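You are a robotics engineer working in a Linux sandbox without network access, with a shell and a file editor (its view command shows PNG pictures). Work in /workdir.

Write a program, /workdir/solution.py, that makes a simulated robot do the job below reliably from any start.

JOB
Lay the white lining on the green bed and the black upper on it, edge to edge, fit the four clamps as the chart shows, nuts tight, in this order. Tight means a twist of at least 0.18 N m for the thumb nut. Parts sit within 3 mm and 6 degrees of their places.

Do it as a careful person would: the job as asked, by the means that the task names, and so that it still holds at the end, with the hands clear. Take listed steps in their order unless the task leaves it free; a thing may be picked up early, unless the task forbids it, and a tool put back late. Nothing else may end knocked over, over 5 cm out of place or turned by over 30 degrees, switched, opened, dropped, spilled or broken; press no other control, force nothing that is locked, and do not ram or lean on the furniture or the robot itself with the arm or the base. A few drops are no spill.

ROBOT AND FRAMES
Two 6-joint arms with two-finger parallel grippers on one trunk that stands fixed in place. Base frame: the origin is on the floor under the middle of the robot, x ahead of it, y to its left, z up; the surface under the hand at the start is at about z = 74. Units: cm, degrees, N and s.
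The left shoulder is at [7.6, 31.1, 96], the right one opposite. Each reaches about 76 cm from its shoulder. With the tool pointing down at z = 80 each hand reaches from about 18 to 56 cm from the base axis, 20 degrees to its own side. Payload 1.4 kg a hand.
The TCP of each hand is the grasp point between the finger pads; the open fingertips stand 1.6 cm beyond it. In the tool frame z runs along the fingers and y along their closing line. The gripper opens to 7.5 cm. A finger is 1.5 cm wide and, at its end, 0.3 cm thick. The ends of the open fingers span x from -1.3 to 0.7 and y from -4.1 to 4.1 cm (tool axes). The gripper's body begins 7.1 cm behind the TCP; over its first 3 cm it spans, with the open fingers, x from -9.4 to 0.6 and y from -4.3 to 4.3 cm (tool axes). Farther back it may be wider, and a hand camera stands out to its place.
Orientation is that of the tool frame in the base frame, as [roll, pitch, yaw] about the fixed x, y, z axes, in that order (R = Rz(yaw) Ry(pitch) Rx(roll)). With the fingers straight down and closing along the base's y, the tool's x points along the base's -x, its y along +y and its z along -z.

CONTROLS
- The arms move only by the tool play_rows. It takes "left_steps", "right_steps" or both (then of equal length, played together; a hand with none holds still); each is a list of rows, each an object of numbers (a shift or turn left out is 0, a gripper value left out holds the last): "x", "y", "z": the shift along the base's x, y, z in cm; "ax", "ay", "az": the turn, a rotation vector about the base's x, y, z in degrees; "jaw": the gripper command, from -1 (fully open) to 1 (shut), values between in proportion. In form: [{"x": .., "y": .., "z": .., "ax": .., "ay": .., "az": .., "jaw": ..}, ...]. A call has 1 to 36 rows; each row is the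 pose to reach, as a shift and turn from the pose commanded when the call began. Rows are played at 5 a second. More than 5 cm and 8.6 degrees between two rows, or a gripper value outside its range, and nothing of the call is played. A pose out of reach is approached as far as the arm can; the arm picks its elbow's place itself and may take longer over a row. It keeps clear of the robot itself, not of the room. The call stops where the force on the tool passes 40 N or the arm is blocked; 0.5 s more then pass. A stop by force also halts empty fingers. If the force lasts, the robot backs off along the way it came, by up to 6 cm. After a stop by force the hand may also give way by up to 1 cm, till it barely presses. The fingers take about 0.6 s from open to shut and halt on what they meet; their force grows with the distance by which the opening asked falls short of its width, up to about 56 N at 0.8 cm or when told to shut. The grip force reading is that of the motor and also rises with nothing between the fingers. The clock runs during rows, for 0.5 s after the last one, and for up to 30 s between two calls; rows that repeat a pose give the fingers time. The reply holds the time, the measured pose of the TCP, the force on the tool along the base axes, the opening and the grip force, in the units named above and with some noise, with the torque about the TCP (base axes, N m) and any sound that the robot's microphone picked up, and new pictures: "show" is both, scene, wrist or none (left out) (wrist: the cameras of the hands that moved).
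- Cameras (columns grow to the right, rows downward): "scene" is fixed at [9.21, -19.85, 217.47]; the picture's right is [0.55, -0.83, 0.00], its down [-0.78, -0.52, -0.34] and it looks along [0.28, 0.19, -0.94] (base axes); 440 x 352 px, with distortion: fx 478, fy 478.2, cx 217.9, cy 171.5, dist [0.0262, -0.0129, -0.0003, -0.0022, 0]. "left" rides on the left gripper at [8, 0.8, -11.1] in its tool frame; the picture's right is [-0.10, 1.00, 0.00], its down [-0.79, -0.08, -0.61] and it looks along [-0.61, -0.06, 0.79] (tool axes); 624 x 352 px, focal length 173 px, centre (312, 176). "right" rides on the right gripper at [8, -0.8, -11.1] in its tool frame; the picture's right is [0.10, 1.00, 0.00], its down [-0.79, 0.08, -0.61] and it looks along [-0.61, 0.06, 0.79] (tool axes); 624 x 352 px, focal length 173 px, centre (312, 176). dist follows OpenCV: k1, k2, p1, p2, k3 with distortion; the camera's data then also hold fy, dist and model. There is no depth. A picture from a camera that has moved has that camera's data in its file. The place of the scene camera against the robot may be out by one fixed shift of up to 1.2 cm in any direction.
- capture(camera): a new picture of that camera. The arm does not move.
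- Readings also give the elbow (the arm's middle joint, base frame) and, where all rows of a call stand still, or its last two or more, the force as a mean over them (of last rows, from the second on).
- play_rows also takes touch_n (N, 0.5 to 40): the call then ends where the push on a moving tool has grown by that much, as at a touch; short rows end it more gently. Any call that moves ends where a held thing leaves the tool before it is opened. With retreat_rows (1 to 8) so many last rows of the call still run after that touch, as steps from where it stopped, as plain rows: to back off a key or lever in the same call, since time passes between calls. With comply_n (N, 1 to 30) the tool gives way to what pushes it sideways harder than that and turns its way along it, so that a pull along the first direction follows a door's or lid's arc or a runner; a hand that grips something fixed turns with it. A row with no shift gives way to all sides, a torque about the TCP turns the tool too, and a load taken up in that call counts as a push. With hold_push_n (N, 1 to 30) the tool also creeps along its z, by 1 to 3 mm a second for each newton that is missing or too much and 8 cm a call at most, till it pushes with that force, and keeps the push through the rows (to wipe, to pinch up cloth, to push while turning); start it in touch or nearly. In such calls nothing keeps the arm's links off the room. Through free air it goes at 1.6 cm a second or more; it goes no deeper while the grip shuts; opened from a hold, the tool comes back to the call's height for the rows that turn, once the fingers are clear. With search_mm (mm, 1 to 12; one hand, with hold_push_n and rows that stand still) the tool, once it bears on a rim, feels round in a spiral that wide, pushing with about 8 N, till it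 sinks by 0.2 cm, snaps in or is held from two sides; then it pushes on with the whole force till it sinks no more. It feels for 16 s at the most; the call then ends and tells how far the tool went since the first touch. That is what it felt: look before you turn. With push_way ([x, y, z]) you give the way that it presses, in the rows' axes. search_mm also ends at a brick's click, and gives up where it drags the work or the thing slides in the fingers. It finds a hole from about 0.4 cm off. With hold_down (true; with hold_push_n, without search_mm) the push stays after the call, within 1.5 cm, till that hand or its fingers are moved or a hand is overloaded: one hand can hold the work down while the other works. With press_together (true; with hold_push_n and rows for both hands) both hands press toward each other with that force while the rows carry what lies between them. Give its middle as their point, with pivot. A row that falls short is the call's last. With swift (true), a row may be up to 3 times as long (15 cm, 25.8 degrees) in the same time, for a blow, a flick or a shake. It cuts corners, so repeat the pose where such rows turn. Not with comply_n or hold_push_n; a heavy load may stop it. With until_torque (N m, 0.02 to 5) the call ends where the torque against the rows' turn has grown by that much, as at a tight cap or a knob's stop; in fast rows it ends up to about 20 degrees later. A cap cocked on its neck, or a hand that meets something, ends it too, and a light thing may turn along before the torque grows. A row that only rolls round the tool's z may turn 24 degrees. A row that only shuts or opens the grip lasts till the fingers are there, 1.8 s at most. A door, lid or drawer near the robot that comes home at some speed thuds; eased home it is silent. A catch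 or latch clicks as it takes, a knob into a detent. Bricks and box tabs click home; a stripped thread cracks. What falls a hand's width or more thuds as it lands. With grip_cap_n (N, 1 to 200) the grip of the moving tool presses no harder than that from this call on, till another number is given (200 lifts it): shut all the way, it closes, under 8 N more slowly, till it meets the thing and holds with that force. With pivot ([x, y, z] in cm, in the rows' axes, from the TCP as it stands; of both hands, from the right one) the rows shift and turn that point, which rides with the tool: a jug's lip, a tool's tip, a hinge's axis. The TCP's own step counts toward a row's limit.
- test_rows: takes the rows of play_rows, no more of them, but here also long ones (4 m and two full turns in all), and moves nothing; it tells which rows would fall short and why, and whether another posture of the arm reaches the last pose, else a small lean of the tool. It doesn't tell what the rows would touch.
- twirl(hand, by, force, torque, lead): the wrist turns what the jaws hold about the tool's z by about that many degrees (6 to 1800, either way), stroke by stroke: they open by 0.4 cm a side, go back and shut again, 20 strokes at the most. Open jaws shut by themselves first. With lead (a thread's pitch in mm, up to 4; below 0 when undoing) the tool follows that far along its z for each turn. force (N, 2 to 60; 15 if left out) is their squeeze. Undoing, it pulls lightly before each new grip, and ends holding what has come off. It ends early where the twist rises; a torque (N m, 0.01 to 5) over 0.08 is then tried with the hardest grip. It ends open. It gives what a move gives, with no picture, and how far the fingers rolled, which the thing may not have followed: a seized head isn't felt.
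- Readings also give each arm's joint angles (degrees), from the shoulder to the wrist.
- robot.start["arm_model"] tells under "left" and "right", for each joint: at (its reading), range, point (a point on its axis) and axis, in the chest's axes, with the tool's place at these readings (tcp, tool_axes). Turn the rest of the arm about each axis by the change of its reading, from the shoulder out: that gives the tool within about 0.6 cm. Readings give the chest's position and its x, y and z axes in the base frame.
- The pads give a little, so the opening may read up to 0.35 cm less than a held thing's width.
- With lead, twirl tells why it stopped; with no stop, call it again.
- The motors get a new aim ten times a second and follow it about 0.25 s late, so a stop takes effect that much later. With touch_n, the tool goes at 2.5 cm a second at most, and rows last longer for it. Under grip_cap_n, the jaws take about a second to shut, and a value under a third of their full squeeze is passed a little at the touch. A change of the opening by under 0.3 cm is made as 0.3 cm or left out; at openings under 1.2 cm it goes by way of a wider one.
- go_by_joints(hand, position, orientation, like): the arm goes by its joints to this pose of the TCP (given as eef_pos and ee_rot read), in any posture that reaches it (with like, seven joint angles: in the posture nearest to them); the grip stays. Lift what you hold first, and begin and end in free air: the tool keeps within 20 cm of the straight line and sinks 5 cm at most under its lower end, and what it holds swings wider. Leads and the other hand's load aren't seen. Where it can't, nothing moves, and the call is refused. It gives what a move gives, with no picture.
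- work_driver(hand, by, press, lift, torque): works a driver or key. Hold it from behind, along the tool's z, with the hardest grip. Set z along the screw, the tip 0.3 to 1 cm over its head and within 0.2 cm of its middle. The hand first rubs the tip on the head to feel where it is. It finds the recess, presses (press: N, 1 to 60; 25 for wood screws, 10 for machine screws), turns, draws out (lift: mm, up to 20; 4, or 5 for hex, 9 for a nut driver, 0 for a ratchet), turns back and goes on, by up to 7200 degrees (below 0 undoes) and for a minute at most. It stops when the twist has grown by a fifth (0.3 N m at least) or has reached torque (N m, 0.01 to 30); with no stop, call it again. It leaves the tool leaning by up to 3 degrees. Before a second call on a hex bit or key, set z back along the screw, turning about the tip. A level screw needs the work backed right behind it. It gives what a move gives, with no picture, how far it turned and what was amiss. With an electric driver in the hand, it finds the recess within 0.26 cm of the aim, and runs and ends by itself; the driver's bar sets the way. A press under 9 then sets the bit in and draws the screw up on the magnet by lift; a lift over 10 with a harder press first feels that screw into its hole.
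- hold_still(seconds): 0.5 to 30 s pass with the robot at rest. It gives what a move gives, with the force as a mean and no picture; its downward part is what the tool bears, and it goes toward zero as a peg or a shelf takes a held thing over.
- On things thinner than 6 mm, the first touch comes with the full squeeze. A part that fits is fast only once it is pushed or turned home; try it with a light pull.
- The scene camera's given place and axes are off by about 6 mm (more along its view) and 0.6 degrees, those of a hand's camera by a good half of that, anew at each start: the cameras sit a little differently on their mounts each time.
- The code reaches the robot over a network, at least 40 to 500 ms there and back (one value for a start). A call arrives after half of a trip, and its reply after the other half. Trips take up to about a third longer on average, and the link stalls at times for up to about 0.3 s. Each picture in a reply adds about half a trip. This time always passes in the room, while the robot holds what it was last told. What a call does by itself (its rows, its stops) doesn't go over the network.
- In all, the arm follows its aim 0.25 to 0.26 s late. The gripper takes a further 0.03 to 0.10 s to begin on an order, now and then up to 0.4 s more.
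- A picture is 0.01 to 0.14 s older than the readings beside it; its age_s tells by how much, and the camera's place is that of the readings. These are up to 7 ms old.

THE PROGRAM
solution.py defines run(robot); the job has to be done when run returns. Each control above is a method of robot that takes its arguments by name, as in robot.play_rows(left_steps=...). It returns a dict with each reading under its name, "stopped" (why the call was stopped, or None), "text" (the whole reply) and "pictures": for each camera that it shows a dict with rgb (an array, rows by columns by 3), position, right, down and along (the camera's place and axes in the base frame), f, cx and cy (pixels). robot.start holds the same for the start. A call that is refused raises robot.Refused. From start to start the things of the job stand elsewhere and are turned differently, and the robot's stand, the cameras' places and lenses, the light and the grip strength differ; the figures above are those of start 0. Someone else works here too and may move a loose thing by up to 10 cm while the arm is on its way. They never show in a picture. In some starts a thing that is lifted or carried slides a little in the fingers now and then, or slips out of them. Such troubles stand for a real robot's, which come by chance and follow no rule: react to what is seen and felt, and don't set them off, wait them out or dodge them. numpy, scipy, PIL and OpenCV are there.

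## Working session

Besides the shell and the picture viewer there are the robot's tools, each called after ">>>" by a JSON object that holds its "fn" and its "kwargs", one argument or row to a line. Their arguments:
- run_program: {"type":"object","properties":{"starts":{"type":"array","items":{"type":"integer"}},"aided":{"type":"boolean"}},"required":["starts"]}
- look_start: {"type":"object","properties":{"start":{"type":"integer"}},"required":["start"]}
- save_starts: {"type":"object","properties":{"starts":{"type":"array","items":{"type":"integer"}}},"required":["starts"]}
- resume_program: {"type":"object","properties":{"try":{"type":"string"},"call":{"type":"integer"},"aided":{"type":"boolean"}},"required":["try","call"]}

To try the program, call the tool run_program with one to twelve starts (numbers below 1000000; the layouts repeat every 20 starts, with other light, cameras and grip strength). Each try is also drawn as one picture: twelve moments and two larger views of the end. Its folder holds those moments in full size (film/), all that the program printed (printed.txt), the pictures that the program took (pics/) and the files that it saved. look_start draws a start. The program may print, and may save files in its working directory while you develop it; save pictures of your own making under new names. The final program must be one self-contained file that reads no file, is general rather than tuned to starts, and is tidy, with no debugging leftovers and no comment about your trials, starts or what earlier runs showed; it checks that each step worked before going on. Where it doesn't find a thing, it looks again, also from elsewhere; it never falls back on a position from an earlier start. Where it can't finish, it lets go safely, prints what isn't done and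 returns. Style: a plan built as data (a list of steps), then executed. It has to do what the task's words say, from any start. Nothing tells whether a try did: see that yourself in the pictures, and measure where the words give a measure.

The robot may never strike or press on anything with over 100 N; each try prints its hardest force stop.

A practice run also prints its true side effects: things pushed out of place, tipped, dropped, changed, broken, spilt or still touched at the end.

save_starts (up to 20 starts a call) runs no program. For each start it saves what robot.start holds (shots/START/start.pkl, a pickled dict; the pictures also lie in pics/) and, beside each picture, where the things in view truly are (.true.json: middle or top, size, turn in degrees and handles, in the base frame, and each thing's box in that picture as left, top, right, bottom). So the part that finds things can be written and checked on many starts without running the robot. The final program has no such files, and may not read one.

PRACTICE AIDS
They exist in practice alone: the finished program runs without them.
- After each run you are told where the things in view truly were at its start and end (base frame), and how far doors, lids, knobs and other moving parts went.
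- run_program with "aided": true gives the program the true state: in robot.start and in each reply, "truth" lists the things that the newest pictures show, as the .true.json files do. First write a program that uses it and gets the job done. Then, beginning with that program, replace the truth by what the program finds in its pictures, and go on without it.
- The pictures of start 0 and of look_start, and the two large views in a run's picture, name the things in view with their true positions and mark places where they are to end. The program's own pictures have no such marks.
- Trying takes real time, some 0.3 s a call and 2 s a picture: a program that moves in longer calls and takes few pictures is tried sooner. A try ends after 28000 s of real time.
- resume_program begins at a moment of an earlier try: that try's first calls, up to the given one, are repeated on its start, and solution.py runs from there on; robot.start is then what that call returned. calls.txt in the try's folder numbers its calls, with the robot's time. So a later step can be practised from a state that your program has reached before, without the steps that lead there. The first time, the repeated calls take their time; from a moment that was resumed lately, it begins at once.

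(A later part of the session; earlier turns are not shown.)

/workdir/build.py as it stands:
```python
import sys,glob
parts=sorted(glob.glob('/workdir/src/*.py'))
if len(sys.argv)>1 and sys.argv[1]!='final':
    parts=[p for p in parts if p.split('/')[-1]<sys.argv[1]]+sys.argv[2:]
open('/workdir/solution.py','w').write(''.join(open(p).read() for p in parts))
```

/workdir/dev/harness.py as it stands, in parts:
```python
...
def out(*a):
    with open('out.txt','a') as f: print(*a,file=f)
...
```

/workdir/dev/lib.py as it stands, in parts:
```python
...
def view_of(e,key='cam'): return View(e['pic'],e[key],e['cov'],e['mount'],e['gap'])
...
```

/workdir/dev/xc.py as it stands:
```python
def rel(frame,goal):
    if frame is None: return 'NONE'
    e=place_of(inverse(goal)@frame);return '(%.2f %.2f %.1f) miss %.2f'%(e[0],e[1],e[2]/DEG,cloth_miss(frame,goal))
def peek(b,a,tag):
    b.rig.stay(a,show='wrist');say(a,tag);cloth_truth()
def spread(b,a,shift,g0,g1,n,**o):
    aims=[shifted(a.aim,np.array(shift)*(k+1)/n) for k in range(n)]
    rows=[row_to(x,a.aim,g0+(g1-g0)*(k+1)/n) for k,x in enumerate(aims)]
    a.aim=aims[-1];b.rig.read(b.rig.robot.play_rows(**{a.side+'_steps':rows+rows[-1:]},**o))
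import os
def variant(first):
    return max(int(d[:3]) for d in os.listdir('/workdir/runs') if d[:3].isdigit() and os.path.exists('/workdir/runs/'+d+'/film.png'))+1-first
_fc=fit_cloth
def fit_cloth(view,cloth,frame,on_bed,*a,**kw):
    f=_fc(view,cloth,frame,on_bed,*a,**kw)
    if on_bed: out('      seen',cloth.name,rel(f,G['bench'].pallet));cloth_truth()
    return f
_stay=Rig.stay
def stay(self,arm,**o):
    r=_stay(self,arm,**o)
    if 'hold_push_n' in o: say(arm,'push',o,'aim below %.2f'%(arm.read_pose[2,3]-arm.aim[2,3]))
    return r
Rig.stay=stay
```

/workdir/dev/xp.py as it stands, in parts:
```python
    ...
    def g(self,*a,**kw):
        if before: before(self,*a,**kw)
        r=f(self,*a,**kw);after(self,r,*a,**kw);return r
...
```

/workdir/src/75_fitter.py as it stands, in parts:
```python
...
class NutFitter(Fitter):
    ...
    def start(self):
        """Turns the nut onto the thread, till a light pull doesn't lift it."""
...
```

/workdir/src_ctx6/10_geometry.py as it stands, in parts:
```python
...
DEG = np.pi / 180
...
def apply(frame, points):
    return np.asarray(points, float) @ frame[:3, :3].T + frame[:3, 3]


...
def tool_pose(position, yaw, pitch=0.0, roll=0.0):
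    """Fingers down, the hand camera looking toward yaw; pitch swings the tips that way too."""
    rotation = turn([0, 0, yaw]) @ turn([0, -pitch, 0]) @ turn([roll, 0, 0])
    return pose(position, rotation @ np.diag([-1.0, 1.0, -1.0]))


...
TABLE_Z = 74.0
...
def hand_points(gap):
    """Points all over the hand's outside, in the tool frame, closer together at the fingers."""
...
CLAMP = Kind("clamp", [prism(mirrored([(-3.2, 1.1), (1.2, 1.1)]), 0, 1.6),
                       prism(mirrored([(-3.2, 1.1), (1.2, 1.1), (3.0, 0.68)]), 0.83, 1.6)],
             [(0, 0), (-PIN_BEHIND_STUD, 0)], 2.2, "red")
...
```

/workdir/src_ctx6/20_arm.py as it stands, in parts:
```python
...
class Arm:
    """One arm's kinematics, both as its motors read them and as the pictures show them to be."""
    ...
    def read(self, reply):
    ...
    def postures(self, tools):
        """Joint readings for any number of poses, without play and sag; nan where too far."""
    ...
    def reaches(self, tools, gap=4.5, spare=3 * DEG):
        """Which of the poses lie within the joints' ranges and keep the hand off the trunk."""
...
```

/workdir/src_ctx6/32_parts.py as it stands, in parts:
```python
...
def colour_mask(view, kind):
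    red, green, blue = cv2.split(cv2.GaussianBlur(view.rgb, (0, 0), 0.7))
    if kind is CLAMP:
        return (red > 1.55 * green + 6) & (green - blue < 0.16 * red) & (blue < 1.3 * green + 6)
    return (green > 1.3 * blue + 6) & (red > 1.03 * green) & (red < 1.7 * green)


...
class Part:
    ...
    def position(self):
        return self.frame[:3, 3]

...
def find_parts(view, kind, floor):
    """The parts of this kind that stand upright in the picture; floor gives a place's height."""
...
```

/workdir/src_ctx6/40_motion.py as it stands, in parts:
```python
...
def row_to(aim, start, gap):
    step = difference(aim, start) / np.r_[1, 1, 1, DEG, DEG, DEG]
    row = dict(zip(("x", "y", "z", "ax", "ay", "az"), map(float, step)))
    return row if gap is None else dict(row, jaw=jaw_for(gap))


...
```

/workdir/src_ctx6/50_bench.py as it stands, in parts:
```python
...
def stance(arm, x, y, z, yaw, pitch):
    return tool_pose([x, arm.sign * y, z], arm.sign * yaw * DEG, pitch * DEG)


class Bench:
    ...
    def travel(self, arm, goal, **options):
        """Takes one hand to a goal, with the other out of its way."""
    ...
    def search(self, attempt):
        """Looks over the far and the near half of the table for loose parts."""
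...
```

```bash
cd /workdir; R=$(ls -d runs/*| tail -1); echo $R; grep -v "capture\| look \|TRUE" $R/out.txt | sed 's/  */ /g' | cut -c1-170 | head -210
```

```text
runs/053_start1
130 t301 w3 PLAN clamp 3 known [c 12 31 S) c 19 9 ?) n 9 -21 S) n 11 -37 ?) n 22 -39 ?) n 19 -5 S) c 31 27 ?)]
 MOVE l y180p8 [12.19 30.69] -> seat cost 2.3
131 t305 w9 NOT AS PLANNED
131 t305 w9 TAKE False 4.51
131 t305 w11 PLAN clamp 3 known [c 31 27 ?) c 12 24 ?) c 19 9 ?) n 9 -21 S) n 11 -37 ?) n 22 -39 ?) n 19 -5 S)]
 MOVE l y180p8 [12.28 23.55] -> seat cost 4.1
 found est-true [ 0.17 0.09 -0.04] yaw 0.6 true at [12.74 23.86 74. ] tilt 0
138 t318 w28 HELD [ 0.19 0.04 -0. ] [ 0. -0. 0.2] gap 2.1 z 73.88
 held est-true [ 0.06 -0.12 -0.12] yaw 0.4 true at [12.74 23.86 74. ] tilt 0
139 t320 w31 TAKE True 2.1
141 t324 w40 HELD [ 0.22 0.07 -0. ] [ 0. -0. -0.7] gap 2.1 z 77.56
 held est-true [ 0.11 -0.09 -0.04] yaw 0.3 true at [ 3.02 -10.92 77.6 ] tilt 1
141 t324 w40 offer goal [0.09 0.03] [-0.03 0.31 2.77] yaw -0.7 F [ 5.61 -9.24 -1.58] Mz -0.01 gap 2.1 57.2
142 t327 w45 tap [0. 0.] landed [-0.19 -0.05] z -0.87
143 t329 w48 lower True [-0.03 -0.07 -0.13] yaw -0.1 F [-2.9 3.9 1.9] Mz 0.01 gap 2.1 57.0
144 t331 w51 lower True [-0.13 -0.21 -0.2 ] yaw -0.4 F [ 2.5 -4.6 6.6] Mz -0.03 gap 2.1 56.8
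147 t336 w60 FITTED clamp 3
 seat est-true [-0.02 0.12 -0.03] yaw 0.0 true at [ 3.12 -11.42 74.8 ] tilt 0
SNAP 147 t336 w60 {}
147 t336 w62 PLAN clamp 0 known [c 31 27 S) c 19 7 ?) n 9 -21 S) n 11 -37 ?) n 22 -39 ?) n 19 -5 S)]
 MOVE l y-0p8 [18.93 7.44] -> [-6. 21.5] cost 11.4
148 t345 w71 NOT AS PLANNED
148 t345 w71 TAKE False 4.51
148 t345 w73 PLAN clamp 0 known [c 19 9 S) c 31 27 S) n 19 -5 S) n 9 -21 S) n 11 -37 ?) n 22 -39 ?)]
 MOVE l y180p15 [18.88 8.54] -> [-6. 21.5] cost 9.6
 found est-true [ 0.1 0.07 -0.02] yaw 0.9 true at [18.8 8.5 74. ] tilt 0
154 t357 w87 TAKE True 2.07
159 t368 w107 PLAN clamp 0 known [n 19 -5 S) n 9 -21 S) c 31 27 S) n 22 -39 ?) n 11 -37 ?)]
 MOVE l y180p30s15 [30.65 26.92] -> [-6. 21.5] cost 11.5
 found est-true [ 0.11 0.01 -0.01] yaw 0.0 true at [30.61 26.92 74. ] tilt 0
166 t387 w129 TAKE True 2.1
171 t398 w150 PLAN clamp 0 known [n 19 -5 S) n 9 -21 S) n 22 -39 ?) n 11 -37 ?)]
172 t406 w163 PLAN clamp 0 known [n 9 -21 S) n 22 -39 ?) n 11 -37 ?) n 19 -6 S)]
174 t414 w177 PLAN clamp 0 known [c -6 24 ?) c -7 21 ?) n 9 -21 S) n 11 -37 S) n 22 -39 S) n 19 -6 S)]
 MOVE l y-0p0 [-6.98 20.66] -> seat cost 3.6
176 t424 w188 NOT AS PLANNED
176 t424 w188 TAKE False 4.51
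176 t424 w191 PLAN clamp 0 known [c -6 21 S) n 19 -6 S) n 9 -21 S) n 11 -37 S) n 22 -39 S)]
 MOVE l y-0p0 [-5.95 21.23] -> seat cost 1.4
 ! 177 play_rows None ["left hand out of reach, approached as far as the arm can: row 17 (row 17: the arm would meet the robot's body; short by 0.1 cm and 4.0 degrees)"]
 ! 178 play_rows None ["left hand out of reach, approached as far as the arm can: row 1 (row 1: the arm would meet the robot's body; short by 0.4 cm and 4.0 degrees)"]
 ! 179 play_rows None ["left hand out of reach, approached as far as the arm can: row 1 (row 1: the arm would meet the robot's body; short by 0.3 cm and 4.0 degrees)"]
Traceback (most recent call last):
 File "solution.py", line 2083, in run
 try: experiment(G['bench'],st)
 ~~~~~~~~~~^^^^^^^^^^^^^^^
 File "solution.py", line 2156, in experiment
 parts(b)
 ~~~~~^^^
 File "solution.py", line 2152, in parts
 (ClampFitter if k is CLAMP else NutFitter)(b,i).run();snap()
 ~~~~~~~~~~~~~~~~~~~~~~~~~~~~~~~~~~~~~~~~~~~~~~~~~~~^^
 File "solution.py", line 2122, in g
 r=f(self,*a,**kw);after(self,r,*a,**kw);return r
 File "solution.py", line 1887, in run
 elif self.take(move):
 ~~~~~~~~~^^^^^^
 File "solution.py", line 2122, in g
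 r=f(self,*a,**kw);after(self,r,*a,**kw);return r
 File "solution.py", line 1806, in take
 frame = self.find_again(move)
 File "solution.py", line 2122, in g
 r=f(self,*a,**kw);after(self,r,*a,**kw);return r
 File "solution.py", line 1774, in find_again
 self.bench.travel(arm, arm.eased(shifted(tool, height * UP + back)),
 ~~~~~~~~~~~~~~~~~^^^^^^^^^^^^^^^^^^^^^^^^^^^^^^^^^^^^^^^^^^^^^^^^^^^
 File "solution.py", line 1216, in travel
 self.travel_both(goals, **options)
 ~~~~~~~~~~~~~~~~^^^^^^^^^^^^^^^^^^
 File "solution.py", line 1223, in travel_both
 raise Trouble("a hand is stopped on its way: %s" % self.rig.reply["stopped"])
<run_path>.Trouble: a hand is stopped on its way: None

END 179 t433 w205
```

```bash
cd /workdir; ls runs/053_start1/pics | tr '\n' ' '; grep " look " runs/053_start1/out.txt | sed 's/  */ /g' | cut -c1-200; cat dev/lib.py; cat dev/mont.py; tail -8 runs/053_start1/calls.txt | cut -c1-300
```

```text
172_left.json 172_left.png 173_left.json 173_left.png 174_left.json 174_left.png 175_left.json 175_left.png 181_left.json 181_left.png 184_left.json 184_left.png 191_left.json 191_left.png 192_left.json 192_left.png 193_left.json 193_left.png 204_left.json 204_left.png 207_left.json 207_left.png 217_left.json 217_left.png 218_left.json 218_left.png 218_right.json 218_right.png 220_left.json 220_left.png 220_right.json 220_right.png 221_left.json 221_left.png 221_right.json 221_right.png 223_left.json 223_left.png 226_left.json 226_left.png 227_left.json 227_left.png 131 t305 w9 look l [12.25 30.36 79.33] yaw -56.2 tilt [ 4.25 -6.43] F [-5. 0.5 1.8] M [0.06 0.09 0.02] gap 4.51 0.0 | cam moved [0. 0. 0.] [0. 0. 0.] UNUSED
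132 t310 w16 look l [ 9.96 23.33 86.13] yaw -44.9 tilt [ 6.56 -5.96] F [-0.7 1.2 -2.7] M [-0.13 -0.1 -0.04] gap 4.51 0.1 | cam moved [ 0.02 0.01 -0.01] [ 0. -0. -0.] used
133 t311 w19 look l [13.1 23.02 79.62] yaw -50.0 tilt [ 4.85 -6.1 ] F [-5.4 -0.4 1.6] M [0.05 0.04 0.05] gap 4.51 0.0 | cam moved [-0.03 -0.04 0.04] [-0.1 0. -0. ] used
141 t324 w40 look l [ 2.98 -11.91 79.29] yaw -101.0 tilt [-1.77 -7.42] F [ 5.61 -9.24 -1.58] M [ 0.02 0. -0.01] gap 2.1 57.2 | cam moved [-0.1 -0.02 -0.05] [ 0. 0.1 -0.1] used
148 t345 w71 look l [15.42 8.82 85.66] yaw 6.3 tilt [7.65 1.16] F [-2.9 0.8 -0.1] M [-0.01 0. -0.08] gap 4.51 0.0 | cam moved [-0.01 0. -0.01] [-0. 0. -0.] used
149 t350 w78 look l [19.37 8.16 79.24] yaw -13.6 tilt [13.93 -3.23] F [-2.5 0. 1.2] M [0.04 0.02 0.09] gap 4.51 0.0 | cam moved [-0.06 -0.07 0.03] [-0.1 0.1 -0. ] used
159 t368 w104 look l [-6.15 20.68 80.11] yaw -121.4 tilt [ -8.3 -12.58] F [-0.6 0. -3. ] M [-0.03 -0.08 0.05] gap 4.48 0.0 | cam moved [-0.11 -0.07 -0. ] [ 0. 0. -0.2] used
161 t379 w119 look l [31.09 26.54 79.08] yaw -2.9 tilt [28.5 -1.15] F [-5.79 0.47 0.28] M [ 0. 0.02 -0.01] gap 5.49 0.1 | cam moved [0. 0. 0.] [0. 0. 0.] UNUSED
171 t398 w148 look l [-5.84 21.22 81.08] yaw -105.4 tilt [ -8.48 -28.26] F [ 0.3 -0.8 -3.6] M [-0.02 -0.07 -0.03] gap 5.49 0.0 | cam moved [ 0.02 -0.01 -0.01] [ 0. -0.1 0. ] used
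172 t406 w161 look l [ 8.46 24.78 96.98] yaw -1.5 tilt [24.46 -0.66] F [-4.5 0. -3.1] M [-0.07 -0.05 -0.03] gap 7.5 0.1 | cam moved [-0.02 -0. -0.03] [ 0. 0.1 -0. ] used
172 t406 w161 look r [ 7.47 -25.48 96.71] yaw -1.9 tilt [24.09 -1.08] F [-1.5 -1.6 -1.3] M [0.03 0.08 0.01] gap 7.5 0.0 | cam moved [-0.02 0.01 -0.02] [ 0.1 0.1 -0.1] used
173 t411 w169 look l [ 8.59 31.59 97.05] yaw 13.5 tilt [23.37 5.89] F [1.4 0. 0.2] M [-0.04 -0.05 -0.06] gap 7.5 0.1 | cam moved [-0.02 -0.03 -0.01] [-0.1 0.1 -0. ] used
173 t411 w169 look r [ 7.22 -32.07 96.88] yaw -16.2 tilt [23.02 -7.22] F [ 3. 0. -1.3] M [ 0.03 -0.02 0.05] gap 7.5 0.0 | cam moved [-0.03 0.02 -0. ] [0. 0. 0.] used
174 t414 w174 look l [ 2.34 20.95 99.99] yaw -31.2 tilt [ 8.53 -5.26] F [-4.7 1.4 -2.9] M [ 0.02 -0.06 0.08] gap 7.5 0.0 | cam moved [-0. 0.01 -0.01] [0. 0. 0.1] used
174 t414 w174 look r [ 1.47 -17.12 99.95] yaw 28.4 tilt [8.78 4.23] F [-4.4 -2.4 -2.9] M [-0.03 -0.08 -0.01] gap 7.5 0.0 | cam moved [-0.02 -0.01 0.03] [-0. -0.1 -0.1] used
176 t424 w188 look l [-9.59 23.03 85.76] yaw -104.0 tilt [-0.69 0.16] F [ 3.4 -1. 0.6] M [0. 0.08 0.04] gap 4.51 0.0 | cam moved [-0.02 -0. -0.03] [ 0.1 0.1 -0. ] used
import pickle,numpy as np,glob,json,sys,time
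exec(''.join(open(p).read() for p in sorted(glob.glob('/workdir/src/*.py'))))
np.set_printoptions(precision=2,suppress=True,linewidth=200)
def surveys():
    for f in sorted(glob.glob('/workdir/runs/02[78]_*/views.pkl')):
        d=pickle.load(open(f,'rb'))
        if len(d['log'])>5: yield f.split('/')[-2],d
def view_of(e,key='cam'): return View(e['pic'],e[key],e['cov'],e['mount'],e['gap'])
def true_frame(t):
    return flat_pose([*t['centre'][:2],t['yaw']*DEG+np.pi],t['centre'][2]-t['size'][2]/2)@pose([0.1*('clamp' in t['name']),0,0])
def tile(v,c,half=30,K=5,marks=(),label='',gamma=0.8):
    x0,y0=np.round(np.array(c)-half).astype(int)
    im=cv2.warpAffine(v.rgb.astype(np.uint8)[:,:,::-1],np.float32([[K,0,-x0*K+0.],[0,K,-y0*K+0.]]),(int(2*half*K),int(2*half*K)),flags=cv2.INTER_CUBIC)
    im=(255*(im/255.)**gamma).astype(np.uint8)
    for px,col in marks:
        for q in (np.array(px)-[x0,y0])*K: cv2.circle(im,tuple(np.round(np.clip(q,-1e4,1e4)).astype(int)),1,col,-1)
    cv2.putText(im,label,(2,12),0,0.4,(0,255,255),1)
    return im
def sheet(tiles,cols,path='/workdir/v/m.png'):
    tiles=list(tiles)
    while len(tiles)%cols: tiles.append(tiles[0]*0)
    cv2.imwrite(path,np.vstack([np.hstack(tiles[k:k+cols]) for k in range(0,len(tiles),cols)]))
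import sys,cv2,numpy as np
def mont(files,out,cols=2,scale=1.5,crop=None):
    ims=[]
    for f in files:
        im=cv2.imread(f) if isinstance(f,str) else f
        if crop: im=im[crop[1]:crop[3],crop[0]:crop[2]]
        im=cv2.resize(im,None,fx=scale,fy=scale,interpolation=cv2.INTER_CUBIC)
        if isinstance(f,str): cv2.putText(im,f.split('/')[-1][:-4],(3,14),0,0.5,(0,255,255),1)
        ims.append(im)
    H=max(i.shape[0] for i in ims);W=max(i.shape[1] for i in ims)
    ims=[cv2.copyMakeBorder(i,0,H-i.shape[0],0,W-i.shape[1],0) for i in ims]
    while len(ims)%cols: ims.append(np.zeros_like(ims[0]))
    cv2.imwrite(out,np.vstack([np.hstack(ims[i:i+cols]) for i in range(0,len(ims),cols)]))
if __name__=='__main__':
    out,cols,scale=sys.argv[1],int(sys.argv[2]),float(sys.argv[3])
    a=sys.argv[4:];crop=None
    if ',' in a[0]: crop=[int(v) for v in a[0].split(',')];a=a[1:]
    mont(a,out,cols,scale,crop)
172 406.5 s play_rows
173 411.1 s play_rows
174 414.1 s play_rows
175 419.7 s play_rows
176 423.9 s play_rows
177 430.8 s play_rows
178 431.8 s play_rows
179 432.9 s play_rows
```

```bash
cd /workdir; P=runs/053_start1/pics; python3 dev/mont.py v/m.png 2 1.2 $P/184_left.png $P/204_left.png $P/217_left.png $P/223_left.png; cat > dev/t_dbg.py <<'E'
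exec(open('/workdir/dev/lib.py').read())
V=pickle.load(open('/workdir/runs/053_start1/views.pkl','rb'))
for e in V:
    if e['n'] in (159,171,176) and not e.get('held'):
        v=view_of(e);print(e['n'],e['joints']/DEG)
        mask=colour_mask(v,CLAMP)
        print([ (p.position.round(1),round(p.match,2),p.holes) for p in find_parts(v,CLAMP,lambda p:TABLE_Z)])
        c,l,b,m=cv2.connectedComponentsWithStats((mask&(v.hidden==0)).astype(np.uint8));print(b[b[:,4]>25])
E
python3 dev/t_dbg.py
```

```text
159 [ 24.81   3.61 143.73  32.13  71.14 -93.05]
[(array([ 37.7, -15.8,  74. ]), np.float64(0.79), np.float32(0.13063174)), (array([37.2,  8.1, 74. ]), np.float64(0.56), np.float32(0.066771865))]
[[     0      0    624    352 217292]
 [   289     88     25     41    787]
 [   412    117     46     50   1222]
 [   298    140     18     10    118]
 [   447    210     16     16    161]
 [   487    250      9      6     39]
 [    85    288     10      3     27]]
171 [ 10.81   3.21 143.45  33.84  55.6  -91.6 ]
[(array([37.5,  7.5, 74. ]), np.float64(0.63), np.float32(0.07627356))]
[[     0      0    624    352 217196]
 [   286     75     31     70   1640]
 [   392    124     25     37    650]
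 [   616    129      8      7     47]]
176 [ 36.2  -11.63 143.18  46.31  85.81 -64.23]
[(array([27.7, 19.2, 74. ]), np.float64(0.72), np.float32(0.47179538)), (array([37.4,  8.7, 74. ]), np.float64(0.81), np.float32(0.20953315))]
[[     0      0    624    352 217895]
 [   331     98     23     50    781]
 [   407    146     26     40    643]
 [   597    152     27     12    177]
 [   613    228     11      5     28]
 [   610    237     11      5     33]]
```

View /workdir/v/m.png

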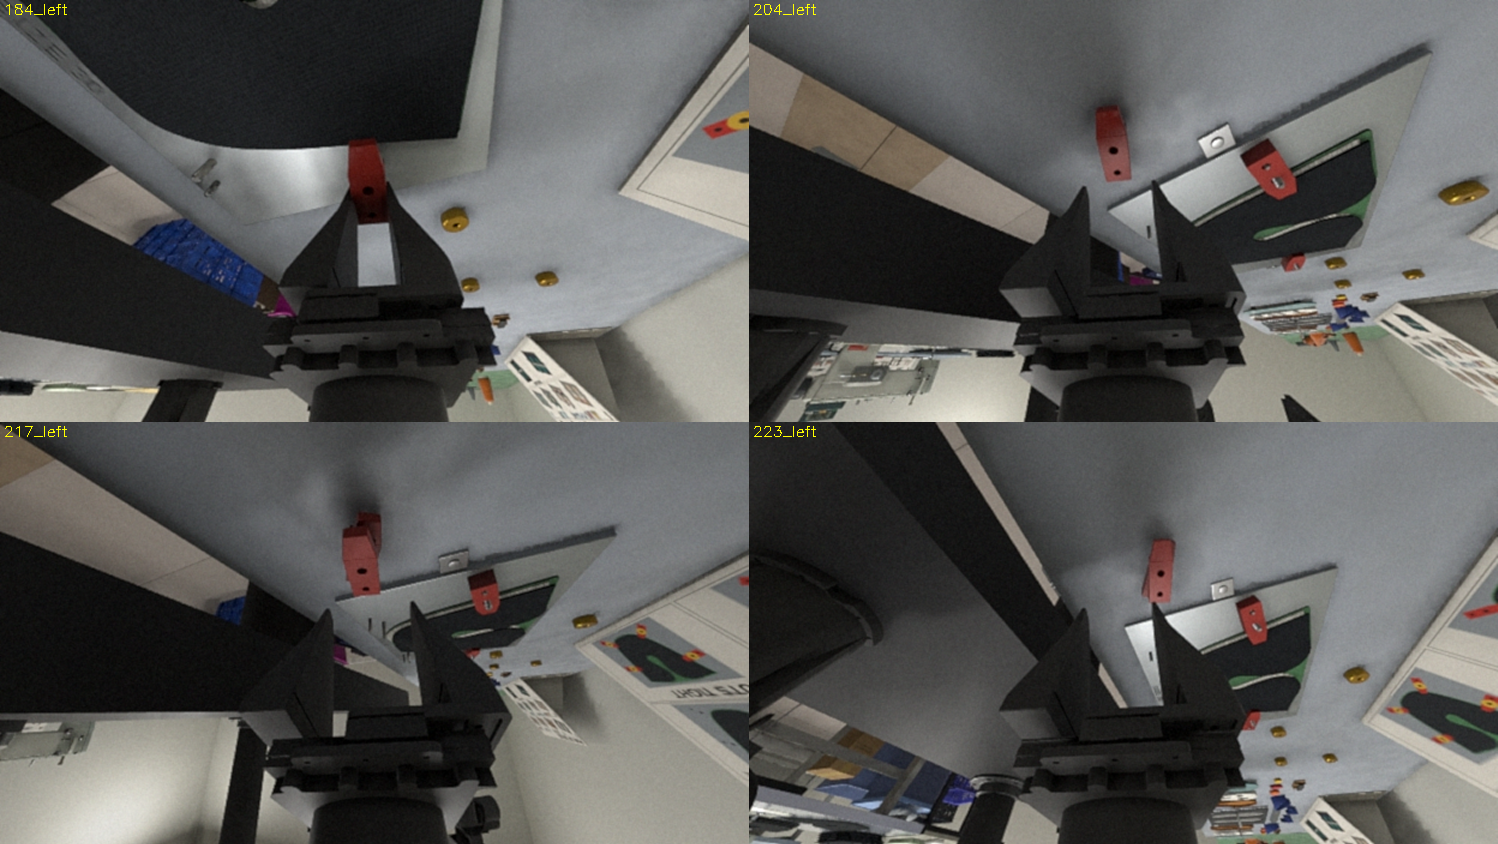

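```bash
cd /workdir; cat > dev/t_dbg.py <<'E'
exec(open('/workdir/dev/lib.py').read())
V=pickle.load(open('/workdir/runs/053_start1/views.pkl','rb'))
for e in V:
    if e['n'] in (159,176) and not e.get('held'):
        v=view_of(e);g=cv2.GaussianBlur(v.rgb,(0,0),0.7)
        x=298 if e['n']==159 else 337
        print([tuple(g[y,x].round().astype(int).tolist()) for y in range(86,156,4)])
E
python3 dev/t_dbg.py; cat dev/t_parts.py
```

```text
[(48, 44, 43), (54, 23, 21), (78, 24, 19), (81, 24, 20), (83, 26, 23), (85, 30, 26), (84, 32, 28), (84, 36, 33), (96, 48, 44), (106, 62, 58), (110, 68, 64), (124, 80, 76), (128, 81, 77), (136, 85, 82), (139, 84, 82), (132, 81, 79), (124, 91, 91), (123, 126, 130)]
[(71, 70, 69), (65, 65, 66), (55, 55, 53), (62, 43, 43), (92, 50, 47), (101, 50, 48), (112, 57, 54), (111, 55, 52), (115, 60, 58), (121, 66, 62), (130, 73, 70), (140, 81, 78), (144, 87, 82), (148, 90, 87), (153, 96, 92), (159, 102, 97), (78, 49, 48), (33, 33, 32)]
exec(open('/workdir/dev/lib.py').read())
T=[];rows=[];t0=time.time();n=0
for name,d in surveys():
    for e in d['log']:
        v=view_of(e);n+=1
        for kind in (CLAMP,NUT):
            ts=[t for t in e['truth'] if kind.name in t['name']]
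            ps=find_parts(v,kind,lambda p:TABLE_Z)
            for p in ps:
                t=min(ts,key=lambda t:np.linalg.norm(t['centre'][:2]-p.position[:2]));F=true_frame(t)
                err=np.r_[(p.position-F[:3,3])[:2],wrapped(place_of(p.frame)[2]-place_of(F)[2])/DEG*(kind is CLAMP)]
                rows.append((name,e['tag'],kind.name,p.distance,p.match,p.holes,err,p.position[:2]-e['P'][:2],p.sure))
                if np.hypot(*err[:2])>1.5 or abs(err[2])>15:
                    px=v.project(apply(p.frame,solid_outline(kind.solids)(apply(inverse(p.frame),v.camera[:3,3]))[0]))[0]
                    T.append(tile(v,px.mean(0),25,3,[(px,(0,255,0))],'%.0f %.2f %.2f %s'%(p.distance,p.match,p.holes or -1,'S' if p.sure else '')))
            for t in ts:
                px,dep=v.project(np.array([t['centre']]))
                if dep[0]>3 and v.shows(v.project(apply(true_frame(t),kind.corners))[0]).all() and np.linalg.norm(t['centre']-v.camera[:3,3])<48 and not any(np.linalg.norm(t['centre'][:2]-p.position[:2])<1.5 for p in ps):
                    T.append(tile(v,px[0],25,3,[],'MISS %s %.0f'%(name[9:],np.linalg.norm(t['centre']-v.camera[:3,3]))))
print((time.time()-t0)/n,'s per view',len(rows),len(T))
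for k in('clamp','nut'):
  for lo,hi in((0,20),(20,30),(30,40),(40,60)):
    R=[r for r in rows if r[2]==k and lo<r[3]<=hi and np.hypot(*r[6][:2])<1.5];E=np.array([r[6] for r in R])
    print(k,lo,hi,len(R),'mean',E[abs(E[:,2])<15].mean(0),'sd',E[abs(E[:,2])<15].std(0),'flips',(abs(E[:,2])>15).sum(),'match',np.percentile([r[4] for r in R],[5,50]),'holes',np.percentile([r[5] or 0 for r in R],[5,25,50]),'sure',np.mean([r[8] for r in R]).round(2))
sheet(T[:96],12)
```

```bash
cd /workdir; python3 - <<'E'
s=open('dev/t_parts.py').read()
s=s.replace("            for p in ps:\n","            for p in ps:\n                p.distance=np.linalg.norm(p.position-v.camera[:3,3])\n")
open('dev/t_parts.py','w').write(s)
E
python3 dev/t_parts.py; python3 - <<'E'
s=open('/workdir/src/32_parts.py').read()
s=s.replace("        return (red > 1.55 * green + 6) & (green - blue < 0.16 * red) & (blue < 1.3 * green + 6)\n","        return (red > 1.3 * green + 10) & (np.abs(green - blue) < 0.33 * (red - green))\n")
open('/workdir/src/32_parts.py','w').write(s)
E
python3 dev/t_parts.py
```

```text
0.07400993257761002 s per view 316 28
clamp 0 20 13 mean [ 0.29  0.13 -0.  ] sd [0.2  0.17 0.67] flips 0 match [0.75 0.96] holes [0.49 0.64 0.66] sure 0.92
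clamp 20 30 10 mean [0.26 0.   0.58] sd [0.23 0.07 1.34] flips 0 match [0.8  0.93] holes [0.38 0.51 0.67] sure 1.0
clamp 30 40 54 mean [0.14 0.01 0.24] sd [0.13 0.15 1.93] flips 2 match [0.7  0.88] holes [0.09 0.3  0.42] sure 0.8
clamp 40 60 67 mean [ 0.19  0.05 -0.01] sd [0.19 0.18 2.85] flips 2 match [0.63 0.86] holes [0.03 0.13 0.21] sure 0.54
nut 0 20 22 mean [0.26 0.13 0.  ] sd [0.11 0.07 0.  ] flips 0 match [0.81 1.  ] holes [0.78 0.84 0.87] sure 1.0
nut 20 30 15 mean [0.22 0.16 0.  ] sd [0.16 0.17 0.  ] flips 0 match [0.69 0.97] holes [0.08 0.61 0.71] sure 0.87
nut 30 40 50 mean [0.1 0.1 0. ] sd [0.18 0.13 0.  ] flips 0 match [0.59 0.8 ] holes [-0.15  0.39  0.6 ] sure 0.54
nut 40 60 74 mean [ 0.06 -0.03  0.  ] sd [0.18 0.16 0.  ] flips 0 match [0.56 0.92] holes [0.   0.23 0.39] sure 0.54
0.07067954788605373 s per view 319 31
clamp 0 20 13 mean [ 0.29  0.13 -0.  ] sd [0.2  0.17 0.67] flips 0 match [0.75 0.96] holes [0.49 0.64 0.66] sure 0.92
clamp 20 30 10 mean [0.26 0.   0.57] sd [0.23 0.07 1.35] flips 0 match [0.8  0.92] holes [0.38 0.51 0.67] sure 1.0
clamp 30 40 53 mean [0.14 0.01 0.17] sd [0.13 0.15 2.11] flips 1 match [0.72 0.88] holes [0.13 0.3  0.43] sure 0.81
clamp 40 60 69 mean [ 0.2   0.05 -0.23] sd [0.18 0.21 2.82] flips 3 match [0.68 0.86] holes [0.   0.12 0.21] sure 0.52
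nut 0 20 22 mean [0.26 0.13 0.  ] sd [0.11 0.07 0.  ] flips 0 match [0.81 1.  ] holes [0.78 0.84 0.87] sure 1.0
nut 20 30 15 mean [0.22 0.16 0.  ] sd [0.16 0.17 0.  ] flips 0 match [0.69 0.97] holes [0.08 0.61 0.71] sure 0.87
nut 30 40 50 mean [0.1 0.1 0. ] sd [0.18 0.13 0.  ] flips 0 match [0.59 0.8 ] holes [-0.15  0.39  0.6 ] sure 0.54
nut 40 60 74 mean [ 0.06 -0.03  0.  ] sd [0.18 0.16 0.  ] flips 0 match [0.56 0.92] holes [0.   0.23 0.39] sure 0.54
```

```bash
cd /workdir; cat > dev/x16.py <<'E'
import re
def experiment(b,st):
    a=b.arms[0];rig=b.rig;res=[]
    b.travel(a,stance(a,36,31,90,0,0),gap=4.5)
    for bearing in (-65,-30,0,30):
      for z in (77,86,96):
        for yaw in (0,-40,40,-80,80):
          for pitch in ((0,25) if yaw==0 else (0,)):
            rs=np.arange(30,9,-1.0)
            T=[tool_pose([*(a.points[0,:2]+r*np.array([np.cos(bearing*DEG),np.sin(bearing*DEG)])),z],(bearing+yaw)*DEG,pitch*DEG) for r in rs]
            t=rig.robot._r.test_rows(left_steps=[row_to(x,a.aim,None) for x in T])['text']
            res.append((bearing,z,yaw,pitch,T,t))
    pickle.dump(res,open('scan.pkl','wb'));out(res[0][-1]);out(res[7][-1])
E
python3 build.py 90 dev/harness.py dev/xc.py dev/xp.py dev/x16.py; python3 - <<'E'
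exec(open('/workdir/dev/lib.py').read())
V=pickle.load(open('/workdir/runs/053_start1/views.pkl','rb'))
for e in V:
    if e['n'] in (159,171,176) and not e.get('held'):
        v=view_of(e)
        print([ (p.position.round(1),round(p.match,2),p.holes) for p in find_parts(v,CLAMP,lambda p:TABLE_Z)])
E
```

```text
[(array([27.5, 19.4, 74. ]), np.float64(0.96), np.float32(0.842822)), (array([ 37.7, -15.8,  74. ]), np.float64(0.79), np.float32(0.13063174)), (array([37.2,  8.1, 74. ]), np.float64(0.56), np.float32(0.066771865))]
[(array([37.5,  7.5, 74. ]), np.float64(0.63), np.float32(0.07643193))]
[(array([27.7, 19.2, 74. ]), np.float64(0.72), np.float32(0.47179538)), (array([37.4,  8.7, 74. ]), np.float64(0.81), np.float32(0.20244712))]
```

>>> {"fn": "resume_program", "kwargs": {
  "try": "047_start1",
  "call": 130,
  "aided": true
}}

```text
start 1: the program ran to its end; ended at 323 s after 73 calls; force stops 0; side effects: none; picture: runs/054_start1/film.png
truly, at the start (base frame, cm): junior lining middle [30.2, 31.0, 74.1], its own corners [[38.5, 20.1, 74.1], [38.5, 41.9, 74.1], [20.4, 35.8, 74.1], [20.4, 26.2, 74.1]], 100% lying open; junior upper middle [30.2, -32.0, 74.2], its own corners [[38.5, -42.9, 74.2], [38.5, -21.1, 74.2], [20.4, -27.2, 74.2], [20.4, -36.8, 74.2]], 100% lying open; finger clamp middle [63.4, 26.4, 74.8], turned -21.0 degrees; finger clamp middle [52.5, 20.3, 74.8], turned 63.0 degrees; finger clamp middle [51.6, 8.0, 74.8], turned -14.0 degrees; finger clamp middle [45.0, 29.9, 74.8], turned -57.0 degrees; thumb nut middle [41.8, -21.5, 74.7], turned 72.0 degrees; thumb nut middle [51.4, -5.9, 74.7], turned -49.0 degrees; thumb nut middle [43.7, -37.9, 74.7], turned 90.0 degrees; thumb nut middle [54.7, -39.3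, 74.7], turned -81.0 degrees; left insole middle [29.3, -53.7, 75.2], turned -90.0 degrees; left midsole middle [29.3, -63.5, 74.7], turned -90.0 degrees; side pad middle [44.5, -53.5, 74.4], turned -90.0 degrees; ball pad middle [44.5, -59.0, 74.4], turned -90.0 degrees; heel cushion middle [44.5, -65.0, 74.4], turned -90.0 degrees; shank middle [50.7, -59.0, 75.2], turned 0.0 degrees
truly, at the end (base frame, cm): junior lining middle [33.3, -0.5, 75.2], its own corners [[41.7, -11.2, 75.2], [41.5, 10.4, 75.2], [23.5, 4.1, 75.2], [23.6, -5.2, 75.2]], 100% lying open; junior upper middle [33.7, -0.8, 75.5], its own corners [[42.0, -11.7, 75.5], [42.0, 10.0, 75.5], [24.1, 3.8, 75.6], [23.9, -5.6, 75.6]], 100% lying open; finger clamp middle [63.4, 26.4, 74.8], turned -21.0 degrees; finger clamp middle [35.7, 11.0, 75.6], turned 101.0 degrees; finger clamp middle [51.6, 8.0, 74.8], turned -14.0 degrees; finger clamp middle [45.0, 29.9, 74.8], turned -57.0 degrees; thumb nut middle [41.8, -21.5, 74.7], turned 72.0 degrees; thumb nut middle [51.4, -5.9, 74.7], turned -49.0 degrees; thumb nut middle [43.7, -37.9, 74.7], turned 90.0 degrees; thumb nut middle [54.7, -39.3, 74.7], turned -81.0 degrees; left insole middle [29.3, -53.7, 75.2], turned -90.0 degrees; left midsole middle [29.3, -63.5, 74.7], turned -90.0 degrees; side pad middle [44.5, -53.5, 74.4], turned -90.0 degrees; ball pad middle [44.5, -59.0, 74.4], turned -90.0 degrees; heel cushion middle [44.5, -65.0, 74.4], turned -90.0 degrees; shank middle [50.7, -59.0, 75.2], turned 0.0 degrees
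```

```bash
cd /workdir; R=$(ls -d runs/*| tail -1); echo $R; cut -c1-900 $R/out.txt | head -20
```

```text
runs/054_start1
left hand would fall short: row 1, 2, 3, 4, 5, 6, 7, 8, 9, 10, 11, 12, 13, 14, 15, 16, 17, 18, 19, 20, 21 (row 1: the arm would meet the robot's body; short by 4.6 cm and 9.0 degrees; no clear posture reaches the last pose from here)
left hand would fall short: row 1, 2, 3, 4, 5, 6, 7, 8, 9, 10, 11, 12, 13, 14, 15, 16, 17, 18, 19, 20, 21 (row 1: the arm would meet the robot's body; short by 0.8 cm and 2.0 degrees; no clear posture reaches the last pose from here)
END 131 t304 w54
```

```bash
cd /workdir; cat > dev/t_scan.py <<'E'
exec(open('/workdir/dev/lib.py').read())
import re
st=pickle.load(open('/workdir/shots/1/start.pkl','rb'))
a=Arm(st,'left');a.errors[:]=0
for bearing,z,yaw,pitch,T,t in pickle.load(open('/workdir/runs/054_start1/scan.pkl','rb')):
    m=re.search(r'fall short: row ([0-9, ]+) \(row \d+: ([^;]*);',t)
    bad=[int(k) for k in m.group(1).split(',')] if m else []
    T=np.array(T);ok=a.reaches(T,spare=0.5*DEG)
    s=''.join('#' if k+1 in bad else '.' for k in range(len(T)));p=''.join('.' if o else '#' for o in ok)
    k=bad[0]-1 if bad else len(T)-1
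    hp=apply(T[k],hand_points(4.5));d=np.hypot(*(hp[:,:2]-a.points[0,:2]).T)
    print('%4d %d %4d %2d'%(bearing,z,yaw,pitch),s,p,'!' if any(x=='#' and y=='.' for x,y in zip(s,p)) else ' ',m.group(2)[-12:] if m else '', 'd %.1f'%d.min(),hp[d.argmin()].round(1),(a.postures(T[k])/DEG).round())
print(a.limits/DEG)
E
python3 dev/t_scan.py
```

```text
 -65 77    0  0 ##################### #####################   robot's body d 19.8 [16.  12.9 89.3] [ 65.  32. 115.  33.  90.   0.]
 -65 77    0 25 ##################### #####################   robot's body d 15.6 [10.9 15.2 83.8] [ 65.  16. 143.  -4.  90.   0.]
 -65 77  -40  0 ##################### #####################   robot's body d 21.6 [19.6 13.2 89.3] [ 70.  31. 118.  32.  90. -35.]
 -65 77   40  0 ##################### #####################   robot's body d 21.6 [10.1  8.8 89.3] [ 60.  31. 118.  32.  90.  35.]
 -65 77  -80  0 ##################### #####################   robot's body d 25.0 [16.4  7.2 82.4] [ 73.  27. 124.  29.  90. -72.]
 -65 77   80  0 ..################### #####################   robot's body d 23.0 [15.9  9.2 82.4] [ 56.  24. 129.  27.  90.  71.]
 -65 86    0  0 ##################### #####################   robot's body d 19.8 [16.  12.9 98.3] [ 65.  21. 107.  51.  90.   0.]
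 -65 86    0 25 ##################### #####################   robot's body d 15.6 [10.9 15.2 92.8] [ 65.   0. 134.  21.  90.   0.]
 -65 86  -40  0 ##################### #####################   robot's body d 21.6 [19.6 13.2 98.3] [ 70.  19. 110.  51.  90. -35.]
 -65 86   40  0 ..################### #####################   robot's body d 19.7 [ 9.3 10.6 98.3] [ 60.  15. 115.  49.  90.  35.]
 -65 86  -80  0 ##################### #####################   robot's body d 25.0 [16.4  7.2 91.4] [ 73.  14. 116.  49.  90. -72.]
 -65 86   80  0 ...################## .####################   robot's body d 22.0 [15.5 10.1 91.4] [ 56.   9. 124.  48.  90.  71.]
 -65 96    0  0 ..................... .....................    d 0.4 [  6.2  29.6 107.5] [ 65. -29. 131.  78.  90.   0.]
 -65 96    0 25 ...............###### ..................... ! robot's body d 1.4 [  6.6  28.7 102.4] [ 65. -43. 137.  61.  90.   0.]
 -65 96  -40  0 ..................... .....................    d 4.8 [ 10.8  29.9 106.8] [ 77. -31. 131.  79.  90. -28.]
 -65 96   40  0 ..................... .....................    d 4.8 [  3.   26.3 106.8] [ 53. -31. 131.  79.  90.  28.]
 -65 96  -80  0 ..................... .....................    d 5.0 [  8.   25.4 101.4] [ 87. -36. 134.  82.  90. -58.]
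 -65 96   80  0 ..................... .....................    d 5.0 [  8.3  25.5 101.4] [ 43. -36. 134.  82.  90.  58.]
 -30 77    0  0 ...............###### ............#########   robot's body d 5.0 [11.  29.2 89.3] [ 30.   8. 153.  19.  90.   0.]
 -30 77    0 25 ....################# ..###################   robot's body d 11.6 [15.  22.7 83.8] [ 30.  10. 152.  -7.  90.   0.]
 -30 77  -40  0 .............######## ............#########   robot's body d 9.5 [15.5 30.5 89.3] [ 38.  10. 150.  20.  90. -32.]
 -30 77   40  0 ................##### ............#########   robot's body d 7.2 [ 7.7 23.  89.3] [ 21.   4. 157.  19.  90.  31.]
 -30 77  -80  0 ..........########### .........############   robot's body d 15.0 [18.9 22.3 82.4] [ 42.  11. 149.  20.  90. -68.]
 -30 77   80  0 ..............####### ............#########   robot's body d 11.0 [15.6 24.6 82.4] [ 16.   4. 157.  19.  90.  66.]
 -30 86    0  0 ..............####### ...............###### ! robot's body d 6.0 [11.8 28.7 98.3] [ 30.  -8. 141.  48.  90.   0.]
 -30 86    0 25 ..........########### ...............###### ! robot's body d 5.8 [ 9.8 25.7 92.8] [ 30. -25. 153.  27.  90.   0.]
 -30 86  -40  0 ...............###### ..............#######   robot's body d 7.9 [13.8 31.5 98.3] [ 39. -13. 144.  49.  90. -31.]
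 -30 86   40  0 .................#### ................#####   robot's body d 6.6 [ 6.8 23.5 98.3] [ 20. -18. 148.  50.  90.  30.]
 -30 86  -80  0 ...............###### ..............#######   robot's body d 10.0 [14.6 24.8 91.4] [ 45. -19. 148.  50.  90. -65.]
 -30 86   80  0 ................##### ...............######   robot's body d 9.0 [13.9 25.6 91.4] [ 14. -21. 150.  51.  90.  64.]
 -30 96    0  0 ..................... .....................    d 0.4 [  6.4  29.8 107.5] [ 30. -29. 131.  78.  90.   0.]
 -30 96    0 25 ...............###### ..................... ! robot's body d 1.4 [  7.3  29.3 102.4] [ 30. -43. 137.  61.  90.   0.]
 -30 96  -40  0 ..................... .....................    d 4.8 [ 10.   32.6 106.8] [ 42. -31. 131.  79.  90. -28.]
 -30 96   40  0 ..................... .....................    d 4.8 [  5.7  25.2 106.8] [ 18. -31. 131.  79.  90.  28.]
 -30 96  -80  0 ..................... .....................    d 5.0 [ 10.3  27.3 101.4] [ 52. -36. 134.  82.  90. -58.]
 -30 96   80  0 ..................... .....................    d 5.0 [ 10.4  27.6 101.4] [  8. -36. 134.  82.  90.  58.]
   0 77    0  0 ................##### ..............#######   robot's body d 4.1 [ 9.7 31.8 89.3] [  0.   6. 155.  19.  90.   0.]
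   0 77    0 25 ......############### .....################   robot's body d 9.6 [15.5 31.8 83.8] [  0.   6. 157.  -8.  90.   0.]
   0 77  -40  0 .................#### ..............#######   robot's body d 6.6 [10.  35.2 89.3] [ 10.   2. 159.  19.  90. -30.]
   0 77   40  0 .................#### ..............#######   robot's body d 6.6 [10.  24.7 89.3] [-10.   2. 159.  19.  90.  30.]
   0 77  -80  0 ...............###### ..............#######   robot's body d 10.0 [16.  29.8 82.4] [ 15.   2. 160.  19.  90. -65.]
   0 77   80  0 ...............###### ..............#######   robot's body d 10.0 [16.  30.2 82.4] [-15.   2. 160.  19.  90.  65.]
   0 86    0  0 ..............####### ...................## ! robot's body d 6.0 [11.7 31.8 98.3] [  0.  -8. 141.  48.  90.   0.]
   0 86    0 25 ..........########### ...................## ! robot's body d 5.8 [11.5 31.8 92.8] [  0. -25. 153.  27.  90.   0.]
   0 86  -40  0 ..................### .................####   robot's body d 5.9 [10.1 34.3 96.8] [ 10. -20. 149.  51.  90. -30.]
   0 86   40  0 ..................### .................####   robot's body d 5.9 [10.1 25.7 96.8] [-10. -20. 149.  51.  90.  30.]
   0 86  -80  0 .................#### .................####   robot's body d 8.0 [14.  29.8 91.4] [ 17. -24. 151.  53.  90. -63.]
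   0 86   80  0 ..................### .................####   robot's body d 7.0 [13.  30.2 91.4] [-19. -27. 153.  54.  90.  61.]
   0 96    0  0 ..................... .....................    d 0.4 [  6.4  30.  107.5] [  0. -29. 131.  78.  90.   0.]
   0 96    0 25 ..............####### ..................... ! robot's body d 2.3 [  7.5  31.8 102.8] [  0. -41. 136.  59.  90.   0.]
   0 96  -40  0 ..................... .....................    d 4.8 [  8.1  34.3 106.8] [ 12. -31. 131.  79.  90. -28.]
   0 96   40  0 ..................... .....................    d 4.8 [  8.1  25.7 106.8] [-12. -31. 131.  79.  90.  28.]
   0 96  -80  0 ..................... .....................    d 5.0 [ 11.   29.8 101.4] [ 22. -36. 134.  82.  90. -58.]
   0 96   80  0 ..................... .....................    d 5.0 [ 11.   30.2 101.4] [-22. -36. 134.  82.  90.  58.]
  30 77    0  0 ...............###### ............#########   robot's body d 5.0 [ 9.2 33.9 89.3] [-30.   8. 153.  19.  90.   0.]
  30 77    0 25 ...################## ..###################   robot's body d 12.6 [15.9 37.8 83.8] [-30.  11. 150.  -6.  90.   0.]
  30 77  -40  0 .................#### ............#########   robot's body d 6.6 [ 6.8 36.5 89.3] [-20.   2. 159.  19.  90. -30.]
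  30 77   40  0 .............######## ............#########   robot's body d 9.5 [15.5 29.4 89.3] [-38.  10. 150.  20.  90.  32.]
  30 77  -80  0 ..............####### ............#########   robot's body d 11.0 [15.6 35.3 82.4] [-16.   4. 157.  19.  90. -66.]
  30 77   80  0 ...........########## ............######### ! robot's body d 14.0 [18.1 37.1 82.4] [-42.   9. 151.  20.  90.  68.]
  30 86    0  0 ..............####### ...............###### ! robot's body d 6.0 [10.  34.4 98.3] [-30.  -8. 141.  48.  90.   0.]
  30 86    0 25 ..........########### ...............###### ! robot's body d 5.8 [ 9.8 34.3 92.8] [-30. -25. 153.  27.  90.   0.]
  30 86  -40  0 .................#### ................#####   robot's body d 6.6 [ 6.8 36.5 98.3] [-20. -18. 148.  50.  90. -30.]
  30 86   40  0 ...............###### ..............#######   robot's body d 7.9 [13.8 28.4 98.3] [-39. -13. 144.  49.  90.  31.]
  30 86  -80  0 ................##### ...............######   robot's body d 9.0 [13.9 34.3 91.4] [-14. -21. 150.  51.  90. -64.]
  30 86   80  0 ...............###### ..............#######   robot's body d 10.0 [14.6 35.1 91.4] [-45. -18. 148.  50.  90.  65.]
  30 96    0  0 ..................... .....................    d 0.4 [  6.4  30.2 107.5] [-30. -29. 131.  78.  90.   0.]
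  30 96    0 25 ..............####### ..................... ! robot's body d 2.3 [  6.4  32.3 102.8] [-30. -41. 136.  59.  90.   0.]
  30 96  -40  0 ..................... .....................    d 4.8 [  5.7  34.7 106.8] [-18. -31. 131.  79.  90. -28.]
  30 96   40  0 ..................... .....................    d 4.8 [ 10.   27.3 106.8] [-42. -31. 131.  79.  90.  28.]
  30 96  -80  0 ..................... .....................    d 5.0 [ 10.4  32.3 101.4] [ -8. -36. 134.  82.  90. -58.]
  30 96   80  0 ..................... .....................    d 5.0 [ 10.3  32.6 101.4] [-52. -36. 134.  82.  90.  58.]
[[-148.  173.]
 [ -88.  118.]
 [   2.  175.]
 [ -88.   88.]
 [   2.  178.]
 [-118.  118.]]
```

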